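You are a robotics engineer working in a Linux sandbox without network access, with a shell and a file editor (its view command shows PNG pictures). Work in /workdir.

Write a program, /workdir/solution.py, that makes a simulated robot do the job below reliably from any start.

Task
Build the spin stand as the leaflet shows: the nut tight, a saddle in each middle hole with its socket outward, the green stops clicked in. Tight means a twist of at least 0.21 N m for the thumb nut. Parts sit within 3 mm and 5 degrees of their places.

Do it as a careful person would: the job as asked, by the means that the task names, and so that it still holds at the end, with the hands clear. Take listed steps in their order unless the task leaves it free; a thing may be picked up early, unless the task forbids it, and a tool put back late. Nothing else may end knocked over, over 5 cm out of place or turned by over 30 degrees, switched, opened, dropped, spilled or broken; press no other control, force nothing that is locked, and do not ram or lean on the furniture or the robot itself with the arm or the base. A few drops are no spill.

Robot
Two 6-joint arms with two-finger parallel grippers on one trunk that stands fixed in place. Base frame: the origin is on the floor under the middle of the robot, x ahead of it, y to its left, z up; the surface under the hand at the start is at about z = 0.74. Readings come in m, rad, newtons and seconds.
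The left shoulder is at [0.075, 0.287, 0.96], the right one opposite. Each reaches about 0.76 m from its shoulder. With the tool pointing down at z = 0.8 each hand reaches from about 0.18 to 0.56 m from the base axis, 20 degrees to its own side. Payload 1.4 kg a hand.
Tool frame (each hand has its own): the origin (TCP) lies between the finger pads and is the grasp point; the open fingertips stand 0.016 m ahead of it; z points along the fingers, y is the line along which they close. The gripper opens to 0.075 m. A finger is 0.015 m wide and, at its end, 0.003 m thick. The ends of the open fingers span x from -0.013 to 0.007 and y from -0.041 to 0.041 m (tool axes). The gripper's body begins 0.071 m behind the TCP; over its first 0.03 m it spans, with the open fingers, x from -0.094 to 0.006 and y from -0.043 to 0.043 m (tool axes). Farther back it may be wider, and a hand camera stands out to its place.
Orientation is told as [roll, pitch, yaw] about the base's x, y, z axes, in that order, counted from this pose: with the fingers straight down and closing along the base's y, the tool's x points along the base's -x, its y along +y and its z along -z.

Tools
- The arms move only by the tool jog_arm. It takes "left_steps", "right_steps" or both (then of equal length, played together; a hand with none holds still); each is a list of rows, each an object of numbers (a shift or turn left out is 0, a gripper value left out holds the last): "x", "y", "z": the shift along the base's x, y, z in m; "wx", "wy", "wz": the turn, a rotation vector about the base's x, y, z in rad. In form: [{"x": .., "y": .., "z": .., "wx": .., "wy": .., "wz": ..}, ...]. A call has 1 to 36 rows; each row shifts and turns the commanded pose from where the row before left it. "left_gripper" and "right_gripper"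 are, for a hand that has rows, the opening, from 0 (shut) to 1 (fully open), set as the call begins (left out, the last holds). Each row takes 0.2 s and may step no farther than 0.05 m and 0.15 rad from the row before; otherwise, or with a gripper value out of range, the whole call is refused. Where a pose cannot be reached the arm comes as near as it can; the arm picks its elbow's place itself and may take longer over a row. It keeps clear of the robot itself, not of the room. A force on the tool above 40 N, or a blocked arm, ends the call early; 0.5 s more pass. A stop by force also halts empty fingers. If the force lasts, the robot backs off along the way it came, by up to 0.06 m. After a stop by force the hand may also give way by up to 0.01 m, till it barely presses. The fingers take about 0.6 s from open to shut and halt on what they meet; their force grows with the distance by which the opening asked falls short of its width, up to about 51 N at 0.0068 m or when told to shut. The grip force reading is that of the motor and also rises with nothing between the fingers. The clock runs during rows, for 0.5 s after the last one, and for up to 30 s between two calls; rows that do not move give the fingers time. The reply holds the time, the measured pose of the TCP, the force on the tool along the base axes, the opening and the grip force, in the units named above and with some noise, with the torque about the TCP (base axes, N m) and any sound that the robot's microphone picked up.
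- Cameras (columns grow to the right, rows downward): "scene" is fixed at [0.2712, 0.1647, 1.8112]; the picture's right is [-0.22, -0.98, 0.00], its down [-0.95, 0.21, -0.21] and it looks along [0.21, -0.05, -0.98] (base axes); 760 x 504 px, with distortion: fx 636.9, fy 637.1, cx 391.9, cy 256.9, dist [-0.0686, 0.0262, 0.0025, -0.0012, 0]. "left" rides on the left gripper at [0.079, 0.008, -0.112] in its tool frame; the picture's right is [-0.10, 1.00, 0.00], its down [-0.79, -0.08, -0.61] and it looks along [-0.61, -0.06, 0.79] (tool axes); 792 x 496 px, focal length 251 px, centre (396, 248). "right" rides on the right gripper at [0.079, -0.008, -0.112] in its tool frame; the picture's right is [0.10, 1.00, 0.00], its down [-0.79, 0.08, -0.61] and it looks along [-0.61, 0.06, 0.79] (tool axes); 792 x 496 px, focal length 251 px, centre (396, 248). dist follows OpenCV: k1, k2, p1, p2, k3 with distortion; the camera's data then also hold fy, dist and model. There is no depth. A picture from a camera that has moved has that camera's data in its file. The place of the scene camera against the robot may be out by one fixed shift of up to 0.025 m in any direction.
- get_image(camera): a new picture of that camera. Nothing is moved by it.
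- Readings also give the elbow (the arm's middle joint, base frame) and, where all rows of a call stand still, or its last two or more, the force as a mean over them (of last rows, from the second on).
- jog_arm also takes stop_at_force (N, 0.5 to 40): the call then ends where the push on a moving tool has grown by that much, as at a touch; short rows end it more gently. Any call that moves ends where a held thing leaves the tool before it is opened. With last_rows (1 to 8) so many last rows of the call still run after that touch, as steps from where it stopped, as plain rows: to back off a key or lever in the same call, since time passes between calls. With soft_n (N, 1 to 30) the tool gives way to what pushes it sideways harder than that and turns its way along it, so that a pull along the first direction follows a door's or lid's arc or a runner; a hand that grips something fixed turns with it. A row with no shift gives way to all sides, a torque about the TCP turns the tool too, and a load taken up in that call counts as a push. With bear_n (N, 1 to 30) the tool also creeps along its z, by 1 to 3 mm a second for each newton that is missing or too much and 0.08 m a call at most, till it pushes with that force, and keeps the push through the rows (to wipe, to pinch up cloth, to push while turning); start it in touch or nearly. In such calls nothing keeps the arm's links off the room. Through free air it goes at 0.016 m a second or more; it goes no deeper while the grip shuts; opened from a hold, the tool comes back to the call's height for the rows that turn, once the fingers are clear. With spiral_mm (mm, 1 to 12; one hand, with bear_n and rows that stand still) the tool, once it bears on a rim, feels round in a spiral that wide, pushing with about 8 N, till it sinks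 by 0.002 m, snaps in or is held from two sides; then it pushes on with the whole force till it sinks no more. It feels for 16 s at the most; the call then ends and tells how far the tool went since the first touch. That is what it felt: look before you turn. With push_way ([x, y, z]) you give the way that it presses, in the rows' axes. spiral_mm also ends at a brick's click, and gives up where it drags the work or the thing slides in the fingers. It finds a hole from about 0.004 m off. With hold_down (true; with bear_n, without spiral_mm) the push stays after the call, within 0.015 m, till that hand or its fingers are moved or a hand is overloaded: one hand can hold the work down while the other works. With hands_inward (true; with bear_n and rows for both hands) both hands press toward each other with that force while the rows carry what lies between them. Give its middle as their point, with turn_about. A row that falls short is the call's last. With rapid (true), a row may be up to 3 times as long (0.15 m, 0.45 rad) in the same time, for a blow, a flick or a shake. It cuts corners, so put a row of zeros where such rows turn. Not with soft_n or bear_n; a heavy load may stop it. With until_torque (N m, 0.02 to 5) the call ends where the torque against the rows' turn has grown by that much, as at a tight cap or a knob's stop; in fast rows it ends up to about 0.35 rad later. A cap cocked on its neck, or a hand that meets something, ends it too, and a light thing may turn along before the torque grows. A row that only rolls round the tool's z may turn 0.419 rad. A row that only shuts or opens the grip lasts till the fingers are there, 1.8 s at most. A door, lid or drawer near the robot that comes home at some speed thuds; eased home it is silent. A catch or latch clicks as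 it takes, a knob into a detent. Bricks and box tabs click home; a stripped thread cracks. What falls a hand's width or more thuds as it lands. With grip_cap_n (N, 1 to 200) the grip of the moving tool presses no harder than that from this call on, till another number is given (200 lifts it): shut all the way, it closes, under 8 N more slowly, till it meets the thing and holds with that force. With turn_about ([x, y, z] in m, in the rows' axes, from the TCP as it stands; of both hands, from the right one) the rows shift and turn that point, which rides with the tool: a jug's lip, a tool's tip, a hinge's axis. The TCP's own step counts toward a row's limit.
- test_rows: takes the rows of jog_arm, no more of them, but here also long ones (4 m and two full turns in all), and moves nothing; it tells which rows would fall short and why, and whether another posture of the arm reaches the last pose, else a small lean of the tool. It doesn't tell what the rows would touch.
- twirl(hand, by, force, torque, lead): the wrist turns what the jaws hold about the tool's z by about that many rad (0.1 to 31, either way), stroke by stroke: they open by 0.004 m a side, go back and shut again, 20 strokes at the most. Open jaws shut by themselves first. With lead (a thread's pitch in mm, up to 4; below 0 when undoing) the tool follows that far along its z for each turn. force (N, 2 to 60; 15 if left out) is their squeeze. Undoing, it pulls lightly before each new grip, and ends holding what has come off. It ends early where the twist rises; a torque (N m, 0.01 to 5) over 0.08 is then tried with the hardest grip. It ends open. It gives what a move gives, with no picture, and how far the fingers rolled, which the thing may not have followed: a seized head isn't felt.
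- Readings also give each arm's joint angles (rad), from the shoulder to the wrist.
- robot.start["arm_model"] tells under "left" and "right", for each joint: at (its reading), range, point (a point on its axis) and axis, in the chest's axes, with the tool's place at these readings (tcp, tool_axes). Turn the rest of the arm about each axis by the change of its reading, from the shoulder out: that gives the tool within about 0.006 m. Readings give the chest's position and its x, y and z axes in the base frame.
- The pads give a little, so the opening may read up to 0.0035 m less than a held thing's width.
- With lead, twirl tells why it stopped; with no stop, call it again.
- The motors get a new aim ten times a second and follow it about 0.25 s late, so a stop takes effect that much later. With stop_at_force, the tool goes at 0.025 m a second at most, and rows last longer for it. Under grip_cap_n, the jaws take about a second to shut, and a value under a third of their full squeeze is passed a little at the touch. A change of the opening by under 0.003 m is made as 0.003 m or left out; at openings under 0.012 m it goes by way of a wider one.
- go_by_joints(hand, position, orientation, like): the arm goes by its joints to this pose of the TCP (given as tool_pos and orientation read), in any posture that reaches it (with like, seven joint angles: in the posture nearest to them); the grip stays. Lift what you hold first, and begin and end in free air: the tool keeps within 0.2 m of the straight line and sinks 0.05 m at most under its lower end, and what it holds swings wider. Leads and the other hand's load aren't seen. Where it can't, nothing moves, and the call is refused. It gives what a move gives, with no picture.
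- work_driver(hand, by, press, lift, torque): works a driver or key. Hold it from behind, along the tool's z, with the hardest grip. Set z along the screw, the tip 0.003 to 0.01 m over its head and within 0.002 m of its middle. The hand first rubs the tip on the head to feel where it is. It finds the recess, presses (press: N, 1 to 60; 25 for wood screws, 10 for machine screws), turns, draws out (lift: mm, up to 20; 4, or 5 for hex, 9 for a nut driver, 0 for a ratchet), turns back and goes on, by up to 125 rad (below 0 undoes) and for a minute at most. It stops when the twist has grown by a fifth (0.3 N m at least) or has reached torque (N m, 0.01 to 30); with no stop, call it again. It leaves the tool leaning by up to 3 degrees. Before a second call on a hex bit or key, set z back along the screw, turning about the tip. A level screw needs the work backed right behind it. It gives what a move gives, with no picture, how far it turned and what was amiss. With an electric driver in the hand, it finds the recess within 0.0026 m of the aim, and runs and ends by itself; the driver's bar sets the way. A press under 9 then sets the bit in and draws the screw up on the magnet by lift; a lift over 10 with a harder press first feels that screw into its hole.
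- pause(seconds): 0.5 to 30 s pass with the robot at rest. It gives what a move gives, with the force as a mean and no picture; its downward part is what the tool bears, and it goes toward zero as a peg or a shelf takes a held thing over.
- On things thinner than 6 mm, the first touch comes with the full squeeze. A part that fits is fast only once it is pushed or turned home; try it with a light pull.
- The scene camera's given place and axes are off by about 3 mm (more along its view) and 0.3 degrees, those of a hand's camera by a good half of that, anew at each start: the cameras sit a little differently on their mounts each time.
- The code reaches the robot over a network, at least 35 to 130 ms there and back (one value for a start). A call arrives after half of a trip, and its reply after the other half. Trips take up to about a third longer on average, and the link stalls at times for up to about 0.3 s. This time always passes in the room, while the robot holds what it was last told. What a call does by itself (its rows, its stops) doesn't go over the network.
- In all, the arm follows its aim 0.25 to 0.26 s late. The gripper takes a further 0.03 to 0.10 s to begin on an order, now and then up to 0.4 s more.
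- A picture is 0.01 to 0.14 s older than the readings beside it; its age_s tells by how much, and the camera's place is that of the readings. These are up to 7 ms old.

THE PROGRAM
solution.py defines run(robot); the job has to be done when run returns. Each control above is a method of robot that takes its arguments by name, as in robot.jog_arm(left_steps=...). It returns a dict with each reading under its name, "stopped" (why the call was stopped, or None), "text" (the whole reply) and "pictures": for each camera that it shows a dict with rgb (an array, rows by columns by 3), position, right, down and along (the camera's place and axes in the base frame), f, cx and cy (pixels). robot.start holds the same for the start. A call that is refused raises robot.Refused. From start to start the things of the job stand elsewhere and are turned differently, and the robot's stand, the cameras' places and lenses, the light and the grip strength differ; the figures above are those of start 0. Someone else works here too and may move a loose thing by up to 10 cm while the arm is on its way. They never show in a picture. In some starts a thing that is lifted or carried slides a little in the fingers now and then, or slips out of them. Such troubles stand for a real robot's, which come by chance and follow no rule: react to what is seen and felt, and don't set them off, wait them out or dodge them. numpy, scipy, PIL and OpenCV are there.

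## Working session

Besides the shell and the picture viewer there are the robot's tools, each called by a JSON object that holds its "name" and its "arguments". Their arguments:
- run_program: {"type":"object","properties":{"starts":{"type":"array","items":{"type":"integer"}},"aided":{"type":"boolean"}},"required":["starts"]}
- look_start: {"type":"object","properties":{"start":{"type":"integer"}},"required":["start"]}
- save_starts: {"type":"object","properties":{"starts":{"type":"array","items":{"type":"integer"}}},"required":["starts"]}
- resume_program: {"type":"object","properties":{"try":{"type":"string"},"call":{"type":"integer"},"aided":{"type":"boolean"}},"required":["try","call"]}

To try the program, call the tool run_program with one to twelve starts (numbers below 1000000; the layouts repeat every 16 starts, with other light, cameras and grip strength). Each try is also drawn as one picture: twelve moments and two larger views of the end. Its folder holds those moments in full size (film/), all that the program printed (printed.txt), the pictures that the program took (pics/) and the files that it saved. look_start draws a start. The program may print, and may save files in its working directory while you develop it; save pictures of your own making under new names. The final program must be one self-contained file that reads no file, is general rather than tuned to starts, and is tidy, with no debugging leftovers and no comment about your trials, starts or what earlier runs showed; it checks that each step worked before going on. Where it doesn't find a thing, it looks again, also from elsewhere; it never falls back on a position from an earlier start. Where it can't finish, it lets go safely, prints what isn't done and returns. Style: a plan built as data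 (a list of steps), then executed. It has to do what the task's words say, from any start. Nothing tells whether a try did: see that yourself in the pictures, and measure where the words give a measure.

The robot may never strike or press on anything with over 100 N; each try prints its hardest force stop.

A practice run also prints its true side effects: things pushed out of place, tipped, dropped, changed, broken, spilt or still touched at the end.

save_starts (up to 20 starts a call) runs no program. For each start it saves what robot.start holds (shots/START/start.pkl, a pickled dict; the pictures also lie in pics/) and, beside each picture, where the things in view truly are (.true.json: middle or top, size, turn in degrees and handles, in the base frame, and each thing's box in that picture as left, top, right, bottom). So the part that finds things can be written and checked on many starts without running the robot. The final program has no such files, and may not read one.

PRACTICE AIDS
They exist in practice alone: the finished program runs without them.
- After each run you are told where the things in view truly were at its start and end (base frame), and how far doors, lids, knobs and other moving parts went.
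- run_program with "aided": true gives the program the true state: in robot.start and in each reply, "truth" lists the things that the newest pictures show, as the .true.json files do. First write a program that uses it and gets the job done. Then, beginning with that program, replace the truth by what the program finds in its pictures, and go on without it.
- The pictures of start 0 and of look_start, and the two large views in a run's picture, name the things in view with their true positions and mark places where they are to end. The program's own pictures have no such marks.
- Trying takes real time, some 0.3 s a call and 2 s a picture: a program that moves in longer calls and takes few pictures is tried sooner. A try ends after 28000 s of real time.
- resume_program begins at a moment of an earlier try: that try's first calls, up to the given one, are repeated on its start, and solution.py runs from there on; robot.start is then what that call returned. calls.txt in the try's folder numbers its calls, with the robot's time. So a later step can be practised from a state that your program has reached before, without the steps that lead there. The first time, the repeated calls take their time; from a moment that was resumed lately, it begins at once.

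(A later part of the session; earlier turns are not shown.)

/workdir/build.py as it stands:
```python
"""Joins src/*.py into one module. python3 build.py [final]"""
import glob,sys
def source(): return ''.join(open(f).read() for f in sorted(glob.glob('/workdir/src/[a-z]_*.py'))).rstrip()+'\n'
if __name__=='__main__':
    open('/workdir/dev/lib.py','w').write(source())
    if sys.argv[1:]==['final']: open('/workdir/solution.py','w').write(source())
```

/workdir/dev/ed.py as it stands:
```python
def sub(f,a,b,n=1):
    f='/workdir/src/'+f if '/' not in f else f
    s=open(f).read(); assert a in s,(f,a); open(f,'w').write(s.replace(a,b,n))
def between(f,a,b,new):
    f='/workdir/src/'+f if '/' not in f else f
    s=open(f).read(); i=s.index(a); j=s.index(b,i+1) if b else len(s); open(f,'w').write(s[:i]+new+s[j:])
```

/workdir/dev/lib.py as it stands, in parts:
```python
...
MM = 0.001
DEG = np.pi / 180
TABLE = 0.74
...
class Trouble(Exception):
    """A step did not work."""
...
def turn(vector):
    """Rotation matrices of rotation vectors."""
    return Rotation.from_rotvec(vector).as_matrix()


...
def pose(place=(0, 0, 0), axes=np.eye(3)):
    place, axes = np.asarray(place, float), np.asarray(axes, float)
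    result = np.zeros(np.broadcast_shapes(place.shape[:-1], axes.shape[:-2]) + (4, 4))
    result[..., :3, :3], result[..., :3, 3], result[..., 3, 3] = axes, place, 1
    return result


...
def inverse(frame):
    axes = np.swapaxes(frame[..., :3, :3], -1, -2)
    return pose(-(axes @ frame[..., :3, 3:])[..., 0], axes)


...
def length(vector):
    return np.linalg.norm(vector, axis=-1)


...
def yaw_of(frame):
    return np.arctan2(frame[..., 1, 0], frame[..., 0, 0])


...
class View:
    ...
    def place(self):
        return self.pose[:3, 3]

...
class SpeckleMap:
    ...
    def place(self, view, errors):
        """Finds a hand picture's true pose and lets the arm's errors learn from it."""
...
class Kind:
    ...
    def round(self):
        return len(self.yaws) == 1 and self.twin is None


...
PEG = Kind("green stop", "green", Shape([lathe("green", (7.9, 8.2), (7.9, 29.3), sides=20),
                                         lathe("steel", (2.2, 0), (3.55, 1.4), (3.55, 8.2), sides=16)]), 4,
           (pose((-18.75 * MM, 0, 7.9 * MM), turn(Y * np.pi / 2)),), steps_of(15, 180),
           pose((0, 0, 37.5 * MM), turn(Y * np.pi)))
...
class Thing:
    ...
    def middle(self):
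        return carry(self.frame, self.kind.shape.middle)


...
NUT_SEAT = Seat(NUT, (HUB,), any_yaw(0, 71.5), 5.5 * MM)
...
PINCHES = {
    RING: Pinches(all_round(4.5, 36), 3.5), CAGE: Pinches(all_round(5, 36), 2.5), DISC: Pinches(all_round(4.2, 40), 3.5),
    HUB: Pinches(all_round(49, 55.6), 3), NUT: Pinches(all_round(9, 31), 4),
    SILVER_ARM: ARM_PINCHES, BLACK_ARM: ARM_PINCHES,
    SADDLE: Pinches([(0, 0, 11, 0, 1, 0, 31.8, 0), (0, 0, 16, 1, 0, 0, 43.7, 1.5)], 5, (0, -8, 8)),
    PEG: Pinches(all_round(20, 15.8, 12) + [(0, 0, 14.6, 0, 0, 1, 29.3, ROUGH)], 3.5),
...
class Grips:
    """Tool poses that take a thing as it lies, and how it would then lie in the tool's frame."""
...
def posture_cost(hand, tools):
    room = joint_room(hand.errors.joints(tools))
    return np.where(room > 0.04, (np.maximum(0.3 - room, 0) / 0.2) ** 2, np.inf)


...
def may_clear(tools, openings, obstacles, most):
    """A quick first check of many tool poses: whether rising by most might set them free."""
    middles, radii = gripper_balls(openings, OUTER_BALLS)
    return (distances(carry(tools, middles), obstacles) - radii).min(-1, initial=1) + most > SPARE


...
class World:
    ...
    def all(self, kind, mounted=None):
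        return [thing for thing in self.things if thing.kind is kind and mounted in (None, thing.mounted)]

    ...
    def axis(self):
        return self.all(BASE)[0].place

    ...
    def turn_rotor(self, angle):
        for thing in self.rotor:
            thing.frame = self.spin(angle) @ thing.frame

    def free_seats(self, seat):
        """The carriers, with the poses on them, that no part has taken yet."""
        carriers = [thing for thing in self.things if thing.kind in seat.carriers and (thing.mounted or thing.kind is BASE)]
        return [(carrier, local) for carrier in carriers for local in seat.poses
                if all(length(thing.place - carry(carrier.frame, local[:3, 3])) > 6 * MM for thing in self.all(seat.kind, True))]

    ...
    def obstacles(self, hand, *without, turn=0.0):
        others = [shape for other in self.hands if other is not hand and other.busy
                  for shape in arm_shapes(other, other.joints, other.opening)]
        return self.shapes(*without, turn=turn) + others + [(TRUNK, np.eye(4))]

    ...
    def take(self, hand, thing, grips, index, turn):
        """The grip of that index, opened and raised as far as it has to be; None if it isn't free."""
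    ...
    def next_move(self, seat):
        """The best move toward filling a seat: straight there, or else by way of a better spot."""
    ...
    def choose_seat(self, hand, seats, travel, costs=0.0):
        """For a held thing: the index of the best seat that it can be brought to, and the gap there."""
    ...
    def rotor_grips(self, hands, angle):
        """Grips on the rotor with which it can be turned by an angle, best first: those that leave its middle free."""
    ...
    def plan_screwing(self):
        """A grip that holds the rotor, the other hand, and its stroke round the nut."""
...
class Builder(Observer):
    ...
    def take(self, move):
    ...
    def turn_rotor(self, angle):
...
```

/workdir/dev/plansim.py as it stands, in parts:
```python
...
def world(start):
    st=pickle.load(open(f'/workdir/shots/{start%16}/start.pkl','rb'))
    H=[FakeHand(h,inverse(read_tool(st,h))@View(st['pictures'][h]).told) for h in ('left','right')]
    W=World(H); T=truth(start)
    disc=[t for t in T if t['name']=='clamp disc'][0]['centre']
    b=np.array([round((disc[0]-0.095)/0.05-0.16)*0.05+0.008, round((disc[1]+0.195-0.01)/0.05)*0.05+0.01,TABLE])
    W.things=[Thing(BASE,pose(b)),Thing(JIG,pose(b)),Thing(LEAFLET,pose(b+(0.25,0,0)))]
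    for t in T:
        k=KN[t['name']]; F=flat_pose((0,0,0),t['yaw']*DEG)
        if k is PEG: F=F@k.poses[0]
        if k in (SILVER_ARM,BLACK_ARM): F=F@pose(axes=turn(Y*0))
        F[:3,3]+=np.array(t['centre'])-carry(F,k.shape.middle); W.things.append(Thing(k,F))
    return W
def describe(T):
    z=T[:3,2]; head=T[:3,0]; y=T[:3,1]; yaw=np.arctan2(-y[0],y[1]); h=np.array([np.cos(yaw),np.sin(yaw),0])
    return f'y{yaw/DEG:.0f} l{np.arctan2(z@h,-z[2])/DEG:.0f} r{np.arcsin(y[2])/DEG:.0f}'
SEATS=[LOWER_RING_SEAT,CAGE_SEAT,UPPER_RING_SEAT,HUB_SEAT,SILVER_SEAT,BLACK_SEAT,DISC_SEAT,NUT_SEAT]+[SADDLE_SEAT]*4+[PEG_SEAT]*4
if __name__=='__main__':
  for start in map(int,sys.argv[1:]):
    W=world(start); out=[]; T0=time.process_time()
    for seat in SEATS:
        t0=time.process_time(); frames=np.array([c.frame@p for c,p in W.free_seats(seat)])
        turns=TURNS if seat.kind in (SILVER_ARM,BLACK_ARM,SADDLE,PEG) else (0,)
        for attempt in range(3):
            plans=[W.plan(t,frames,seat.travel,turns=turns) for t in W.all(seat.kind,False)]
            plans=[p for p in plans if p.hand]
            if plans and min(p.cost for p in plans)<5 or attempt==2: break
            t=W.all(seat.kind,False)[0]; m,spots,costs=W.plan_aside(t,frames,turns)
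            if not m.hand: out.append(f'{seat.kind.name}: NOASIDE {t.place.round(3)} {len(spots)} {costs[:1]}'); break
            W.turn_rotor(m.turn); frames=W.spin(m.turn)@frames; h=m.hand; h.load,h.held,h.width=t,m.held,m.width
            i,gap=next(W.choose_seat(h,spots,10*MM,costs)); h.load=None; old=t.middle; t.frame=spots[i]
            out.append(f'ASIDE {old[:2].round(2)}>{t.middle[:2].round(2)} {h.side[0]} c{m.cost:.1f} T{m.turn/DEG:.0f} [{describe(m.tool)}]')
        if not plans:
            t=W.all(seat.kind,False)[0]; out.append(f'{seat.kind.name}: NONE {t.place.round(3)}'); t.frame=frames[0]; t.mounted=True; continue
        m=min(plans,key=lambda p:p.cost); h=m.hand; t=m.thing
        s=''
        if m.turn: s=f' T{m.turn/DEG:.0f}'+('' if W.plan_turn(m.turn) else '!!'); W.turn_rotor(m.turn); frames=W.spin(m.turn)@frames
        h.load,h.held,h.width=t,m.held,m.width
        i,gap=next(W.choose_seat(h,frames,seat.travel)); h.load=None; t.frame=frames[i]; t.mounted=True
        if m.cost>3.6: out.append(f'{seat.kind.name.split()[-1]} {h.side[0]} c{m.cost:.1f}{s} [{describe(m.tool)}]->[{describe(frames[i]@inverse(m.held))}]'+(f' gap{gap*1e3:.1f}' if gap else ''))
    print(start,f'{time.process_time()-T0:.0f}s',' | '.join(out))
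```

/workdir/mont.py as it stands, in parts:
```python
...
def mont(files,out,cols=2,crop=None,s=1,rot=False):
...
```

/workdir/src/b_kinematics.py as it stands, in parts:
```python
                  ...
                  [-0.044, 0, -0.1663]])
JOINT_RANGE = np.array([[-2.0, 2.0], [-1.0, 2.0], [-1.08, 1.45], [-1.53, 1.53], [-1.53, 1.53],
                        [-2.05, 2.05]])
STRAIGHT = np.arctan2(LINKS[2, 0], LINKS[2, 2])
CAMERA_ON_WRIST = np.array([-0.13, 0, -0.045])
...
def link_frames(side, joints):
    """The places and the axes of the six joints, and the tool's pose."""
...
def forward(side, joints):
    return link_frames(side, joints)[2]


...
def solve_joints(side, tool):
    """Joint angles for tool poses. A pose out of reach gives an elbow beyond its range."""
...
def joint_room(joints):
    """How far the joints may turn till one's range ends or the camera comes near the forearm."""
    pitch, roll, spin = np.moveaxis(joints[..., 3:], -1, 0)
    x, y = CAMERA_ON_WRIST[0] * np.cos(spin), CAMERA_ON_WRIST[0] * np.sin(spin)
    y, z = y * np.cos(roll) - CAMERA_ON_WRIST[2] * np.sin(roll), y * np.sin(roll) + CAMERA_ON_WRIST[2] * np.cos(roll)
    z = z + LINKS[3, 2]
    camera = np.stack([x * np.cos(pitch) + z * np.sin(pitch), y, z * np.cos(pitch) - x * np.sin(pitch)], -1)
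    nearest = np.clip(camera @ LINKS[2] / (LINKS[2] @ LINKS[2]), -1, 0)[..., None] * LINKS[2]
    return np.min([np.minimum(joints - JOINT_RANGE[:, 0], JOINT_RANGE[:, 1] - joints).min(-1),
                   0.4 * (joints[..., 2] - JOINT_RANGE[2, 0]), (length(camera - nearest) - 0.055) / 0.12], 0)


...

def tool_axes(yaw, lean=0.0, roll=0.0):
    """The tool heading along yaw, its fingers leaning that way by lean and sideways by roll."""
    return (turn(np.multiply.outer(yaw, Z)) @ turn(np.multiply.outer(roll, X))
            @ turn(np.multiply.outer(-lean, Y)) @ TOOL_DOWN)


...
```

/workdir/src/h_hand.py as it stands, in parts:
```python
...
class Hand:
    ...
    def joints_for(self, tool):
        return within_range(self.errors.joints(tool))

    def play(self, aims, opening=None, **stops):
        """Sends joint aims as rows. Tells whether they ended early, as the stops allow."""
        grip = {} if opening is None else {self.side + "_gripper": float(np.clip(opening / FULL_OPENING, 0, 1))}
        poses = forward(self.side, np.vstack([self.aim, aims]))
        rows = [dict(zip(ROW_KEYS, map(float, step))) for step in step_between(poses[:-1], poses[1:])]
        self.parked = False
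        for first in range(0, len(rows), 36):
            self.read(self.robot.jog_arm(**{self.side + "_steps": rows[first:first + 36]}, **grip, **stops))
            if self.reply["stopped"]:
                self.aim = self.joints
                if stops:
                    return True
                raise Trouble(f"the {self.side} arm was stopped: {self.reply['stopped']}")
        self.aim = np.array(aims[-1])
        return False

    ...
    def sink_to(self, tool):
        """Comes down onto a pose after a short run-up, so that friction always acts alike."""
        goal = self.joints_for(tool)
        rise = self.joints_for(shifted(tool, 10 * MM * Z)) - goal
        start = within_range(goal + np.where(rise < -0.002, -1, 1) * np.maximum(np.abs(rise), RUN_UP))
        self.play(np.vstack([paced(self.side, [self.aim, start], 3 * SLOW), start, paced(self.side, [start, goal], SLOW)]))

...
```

```bash
cd /workdir; python3 - <<'E'
import sys; sys.path.insert(0,'dev')
from ed import *
sub('b_kinematics.py','[-1.08, 1.45], [-1.53, 1.53], [-1.53, 1.53]','[-1.12, 1.45], [-2.6, -0.04], [-1.53, 1.53]')
between('b_kinematics.py','    return np.min([np.minimum(joints - JOINT_RANGE','def tool_axes','''    return np.min([(np.minimum(joints - JOINT_RANGE[:, 0], JOINT_RANGE[:, 1] - joints) * ROOM_WEIGHTS).min(-1) - 0.02,
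                   (length(camera - nearest) - 0.055) / 0.12], 0)


def within_range(side, joints):
    """Joint angles kept off their ends. The tool leans outward, about its TCP, where the wrist is at its end."""
    low, high = JOINT_RANGE[:, 0] + (0.02, 0.02, 0.06, 0.02, 0.02, 0.02), JOINT_RANGE[:, 1] - 0.02
    tool = forward(side, joints)
    for _ in range(4):
        excess = np.maximum(joints[..., 3:4] - high[3], 0)
        if excess.any():
            tool = pose(tool[..., :3, 3], turn(-0.8 * excess * link_frames(side, joints)[1][..., 3, :]) @ tool[..., :3, :3])
            joints = solve_joints(side, tool)
    lack = np.maximum(low[2] - np.maximum(joints[..., 2:3], -STRAIGHT), 0)
    return np.clip(joints - lack * (0, 0.49, 0, 0.51, 0, 0), low, high)


''')
sub('b_kinematics.py','STRAIGHT = ','ROOM_WEIGHTS = np.array([1, 1, 0.45, 1.5, 1, 1])\nSTRAIGHT = ')
sub('h_hand.py','within_range(self.errors.joints(tool))','within_range(self.side, self.errors.joints(tool))')
sub('h_hand.py','within_range(goal + ','within_range(self.side, goal + ')
sub('h_hand.py','''            if self.reply["stopped"]:
                self.aim = self.joints
                if stops:
                    return True
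                raise Trouble(f"the {self.side} arm was stopped: {self.reply['stopped']}")
''','''            astray = "out of reach" in self.reply["text"] or length((self.tool - self.errors.tool(aims[:first + 36][-1]))[:3, 3]) > 0.04
            if self.reply["stopped"] or astray:
                self.aim = self.joints
                if stops and self.reply["stopped"]:
                    return True
                raise Trouble(f"the {self.side} arm fell short: {self.reply['stopped'] or 'out of reach'}")
''')
between('dev/../dev/plansim.py','    b=np.array([round','    W.things=','''    b=np.array([disc[0]-0.095+0.006, disc[1]+0.195,TABLE])
''')
between('dev/../dev/plansim.py',"if __name__=='__main__':",None,'''if __name__=='__main__':
  for start in map(int,sys.argv[1:]):
    W=world(start); out=[]; T0=time.process_time()
    for t in W.things[3:]: t.frame[0,3]+=0.006
    for seat in SEATS:
        for attempt in range(8):
            try: m=W.next_move(seat)
            except Trouble: m=None; break
            h,t=m.hand,m.thing
            if m.turn:
                out.append(f'T{m.turn/DEG:.0f}'+('' if next(W.rotor_grips(W.hands,m.turn),None) else '!!')); W.turn_rotor(m.turn)
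            elif m.spots:
                spots,costs=m.spots; h.load,h.held,h.width=t,m.held,m.width
                i,gap=W.choose_seat(h,spots,10*MM,costs); h.load=None; old=t.middle; t.frame=spots[i]; t.detours+=3
                out.append(f'ASIDE {t.kind.name.split()[0]} {old[:2].round(2)}>{t.middle[:2].round(2)} {h.side[0]} c{m.cost:.1f} [{describe(m.tool)}]')
            else: break
        frames=np.array([c.frame@p for c,p in W.free_seats(seat)])
        if m is None or m.turn or m.spots:
            t=W.all(seat.kind,False)[0]; out.append(f'{seat.kind.name}: NONE {t.place.round(3)}'); t.frame=frames[0]; t.mounted=True; continue
        h.load,h.held,h.width=t,m.held,m.width
        i,gap=W.choose_seat(h,frames,seat.travel); h.load=None; t.frame=frames[i]; t.mounted=True
        if m.cost>4.5: out.append(f'{seat.kind.name.split()[0]} {h.side[0]} c{m.cost:.1f} [{describe(m.tool)}]->[{describe(frames[i]@inverse(m.held))}]'+(f' gap{gap*1e3:.1f}' if gap else ''))
        if seat is NUT_SEAT:
            a,b,c=W.plan_screwing(); out.append(f'screw{len(c)*4}')
    print(start,W.axis[:2].round(2),f'{time.process_time()-T0:.0f}s',' | '.join(out),flush=True)
''')
E
python3 build.py; cd dev; (python3 plansim.py 0 1 2 3 4 5 6 7 > /tmp/a.txt 2>&1 & python3 plansim.py 8 9 10 11 12 13 14 15 > /tmp/b.txt 2>&1; wait); cat /tmp/a.txt /tmp/b.txt
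```

```text
0 [0.46 0.06] 11s screw152 | T90 | T30 | T60 | T-30 | ASIDE green [ 0.41 -0.08]>[ 0.3  -0.15] r c2.8 [y47 l12 r6]
1 [0.46 0.16] 12s screw104 | T60 | T-30 | ASIDE green [0.35 0.16]>[ 0.3  -0.15] r c3.3 [y152 l-4 r-6] | ASIDE green [ 0.67 -0.2 ]>[0.3 0. ] r c10.8 [y11 l36 r0]
2 [0.46 0.16] 13s ASIDE black [ 0.65 -0.13]>[ 0.3  -0.12] r c2.9 [y-95 l-4 r20] | screw116 | T30 | ASIDE green [0.59 0.15]>[ 0.3  -0.12] l c17.6 [y-84 l52 r0] | T30 | ASIDE green [0.58 0.1 ]>[ 0.3  -0.03] r c15.6 [y53 l44 r-0]
3 [0.46 0.06] 8s screw160 | T-30 | T-90 | T-30
4 [0.46 0.11] 12s screw112 | T-60 | T-30 | ASIDE green [0.3  0.11]>[ 0.42 -0.42] r c3.0 [y134 l-16 r-6]
5 [0.51 0.11] 13s black arm: NONE [ 0.717 -0.069  0.74 ] | screw124 | T-120 | T-30 | ASIDE green [ 0.44 -0.24]>[ 0.42 -0.27] r c2.6 [y61 l-0 r-6] | ASIDE green [ 0.4  -0.08]>[ 0.3  -0.12] r c2.7 [y-6 l-0 r6]
6 [0.46 0.11] 10s screw112 | ASIDE green [ 0.53 -0.22]>[ 0.45 -0.48] r c2.6 [y-59 l-0 r6] | green stop: NONE [ 0.665 -0.004  0.748]
7 [0.46 0.06] 9s ASIDE silver [0.68 0.26]>[0.45 0.54] l c5.2 [y119 l-32 r-7] | T30 | T30 | screw160 | T60 | ASIDE green [ 0.39 -0.14]>[ 0.33 -0.12] r c3.3 [y17 l0 r6] | ASIDE green [0.59 0.05]>[0.3  0.21] l c5.2 [y84 l-32 r-6]
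8 [0.46 0.01] 7s screw136 | ASIDE green [ 0.36 -0.39]>[ 0.39 -0.42] r c2.6 [y-50 l-0 r-6] | green stop: NONE [ 0.71  -0.228  0.748]
9 [0.51 0.11] 10s ASIDE black [ 0.68 -0.13]>[0.3  0.09] r c5.5 [y-94 l13 r26] | screw160 | T60 | ASIDE green [ 0.57 -0.24]>[ 0.3  -0.03] r c2.8 [y-64 l8 r6] | T-30 | ASIDE green [0.48 0.  ]>[ 0.36 -0.12] r c3.9 [y-54 l-20 r6]
10 [0.46 0.06] 14s T30 | T-30 | screw132 | ASIDE green [ 0.41 -0.12]>[ 0.51 -0.33] r c2.6 [y-13 l-0 r-6] | ASIDE green [ 0.43 -0.3 ]>[ 0.42 -0.45] r c2.6 [y-27 l0 r-6] | ASIDE green [ 0.36 -0.08]>[0.45 0.45] l c2.8 [y-144 l-4 r6]
11 [ 0.46 -0.04] 9s screw148 | T-90 | T-90 | ASIDE green [ 0.4  -0.22]>[ 0.3  -0.48] r c2.6 [y-10 l0 r-6] | T-30 | ASIDE green [ 0.57 -0.1 ]>[ 0.3  -0.45] r c3.9 [y-87 l-20 r6]
12 [0.51 0.01] 7s screw108 | T90 | ASIDE green [ 0.38 -0.27]>[ 0.33 -0.12] r c2.6 [y-19 l-0 r-6] | T60
13 [0.46 0.16] 10s ASIDE silver [0.69 0.27]>[0.45 0.51] l c9.6 [y-53 l40 r7] | screw104 | T60 | ASIDE green [0.57 0.09]>[ 0.33 -0.03] r c15.6 [y67 l44 r0] | T30 | ASIDE green [0.69 0.01]>[ 0.33 -0.09] l c14.0 [y-43 l52 r6]
14 [0.46 0.06] 8s screw160 | T-30 | ASIDE saddle [0.59 0.06]>[ 0.3  -0.12] l c5.6 [y80 l-20 r-8] | T-60 | T60 | ASIDE green [ 0.67 -0.22]>[ 0.33 -0.18] r c9.0 [y-29 l32 r6]
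15 [0.46 0.06] 9s screw160 | T-150 | ASIDE green [ 0.48 -0.25]>[ 0.3  -0.15] r c2.6 [y-44 l-0 r-6] | ASIDE green [ 0.7  -0.15]>[ 0.3  -0.09] r c8.1 [y43 l44 r-6]
```

```bash
cd /workdir; python3 - <<'E'
import sys; sys.path.insert(0,'dev')
from ed import *
sub('dev/../dev/plansim.py',"    for t in W.things[3:]: t.frame[0,3]+=0.006\n","")
sub('dev/../dev/plansim.py',"disc[0]-0.095+0.006","disc[0]-0.095")
E
cd dev; cat > /tmp/t.py <<'E'
import sys; sys.path.insert(0,'/workdir/dev')
from plansim import *
import lib
ims=[]
for start in (5,6,8,13):
    im=cv2.imread(f'/workdir/shots/{start}/pics/000_scene.png'); ims.append(cv2.resize(im[:420,40:720],None,fx=.9,fy=.9))
    W=world(start)
    for t in W.things[3:]:
        if t.middle[0]>0.64:
            g=Grips(t,PINCHES[t.kind],True); s=f'{start} {t.kind.name} {t.middle.round(3)} yaw {yaw_of(t.frame)/DEG if t.kind is not PEG else np.arctan2(t.frame[1,2],t.frame[0,2])/DEG:.0f}:'
            for h in W.hands:
                c=g.cost+posture_cost(h,g.tools); ok=np.flatnonzero(np.isfinite(c)); ok=ok[np.argsort(c[ok])]
                fr=ok[may_clear(g.tools[ok],g.width[ok]+6*MM,W.obstacles(h,t),g.give[ok])]
                tk=[i for i in fr[:60] if W.take(h,t,g,i,0.0)]
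                s+=f' {h.side} reach {len(ok)} clear {len(fr)} take {len(tk)}'+(f' best {c[tk[0]]:.1f} {describe(g.tools[tk[0]])}' if tk else '')
            print(s)
mont(ims,'/workdir/tmp/o.png',2)
E
python3 /tmp/t.py
```

```text
5 silver arm [0.678 0.278 0.757] yaw -90: left reach 2305 clear 2142 take 60 best 2.4 y90 l13 r-26 right reach 0 clear 0 take 0
5 black arm [ 0.711 -0.069  0.745] yaw -91: left reach 0 clear 0 take 0 right reach 99 clear 2 take 2 best 8.7 y54 l52 r-7
6 green stop [ 0.674 -0.003  0.748] yaw 5: left reach 32 clear 4 take 1 best 5.1 y-19 l52 r6 right reach 42 clear 0 take 0
8 green stop [ 0.691 -0.16   0.748] yaw -173: left reach 0 clear 0 take 0 right reach 152 clear 26 take 24 best 1.0 y7 l44 r6
8 green stop [ 0.704 -0.243  0.748] yaw -90: left reach 0 clear 0 take 0 right reach 186 clear 17 take 17 best 6.0 y0 l48 r-0
13 silver arm [0.68  0.268 0.745] yaw -88: left reach 2150 clear 64 take 49 best 4.9 y-64 l48 r7 right reach 0 clear 0 take 0
13 green stop [0.687 0.007 0.748] yaw 113: left reach 28 clear 1 take 1 best 4.8 y-43 l52 r6 right reach 4 clear 0 take 0
```

View /workdir/tmp/o.png

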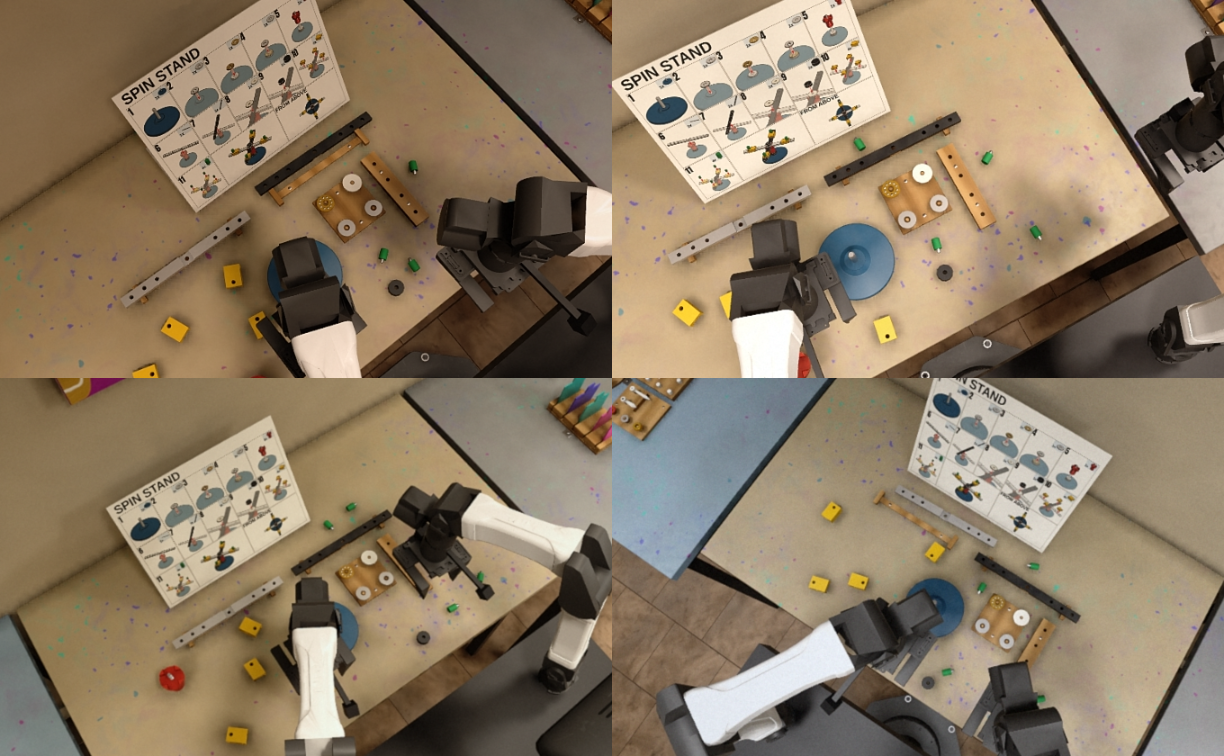

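```bash
cd /workdir; ls; ls src dev runs; wc -l src/*.py; cat build.py
```

```text
build.py
dev
mont.py
pics
runs
shots
solution.py
src
start0
tmp
dev:
__pycache__
ba0.py
det.py
ed.py
exp0.py
fing.py
fing2.py
harness.py
jt.py
kin0.py
lib.py
meas.py
ov.py
plansim.py
rec.py
tones.py
tools.py
tr.sh
v0.py

runs:
002_start2
003_start0
004_start0
004_start1
004_start12
004_start2
005_start2
006_start2
007_start1
007_start2
008_start0
009_start8
010_start8
011_start8
012_start11
012_start8
013_start11
014_start11
015_start11
016_start11
017_start11
018_start11
019_start11
020_start11
021_start0

src:
a_geometry.py
b_kinematics.py
c_views.py
d_mapping.py
e_shapes.py
f_parts.py
f_seats.py
g_fitting.py
g_search.py
h_hand.py
i_planning.py
j_eyes.py
k_builder.py
  100 src/a_geometry.py
   96 src/b_kinematics.py
  144 src/c_views.py
  181 src/d_mapping.py
  125 src/e_shapes.py
  169 src/f_parts.py
   27 src/f_seats.py
  149 src/g_fitting.py
  114 src/g_search.py
  127 src/h_hand.py
  381 src/i_planning.py
  125 src/j_eyes.py
  186 src/k_builder.py
 1924 total
"""Joins src/*.py into one module. python3 build.py [final]"""
import glob,sys
def source(): return ''.join(open(f).read() for f in sorted(glob.glob('/workdir/src/[a-z]_*.py'))).rstrip()+'\n'
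if __name__=='__main__':
    open('/workdir/dev/lib.py','w').write(source())
    if sys.argv[1:]==['final']: open('/workdir/solution.py','w').write(source())
```

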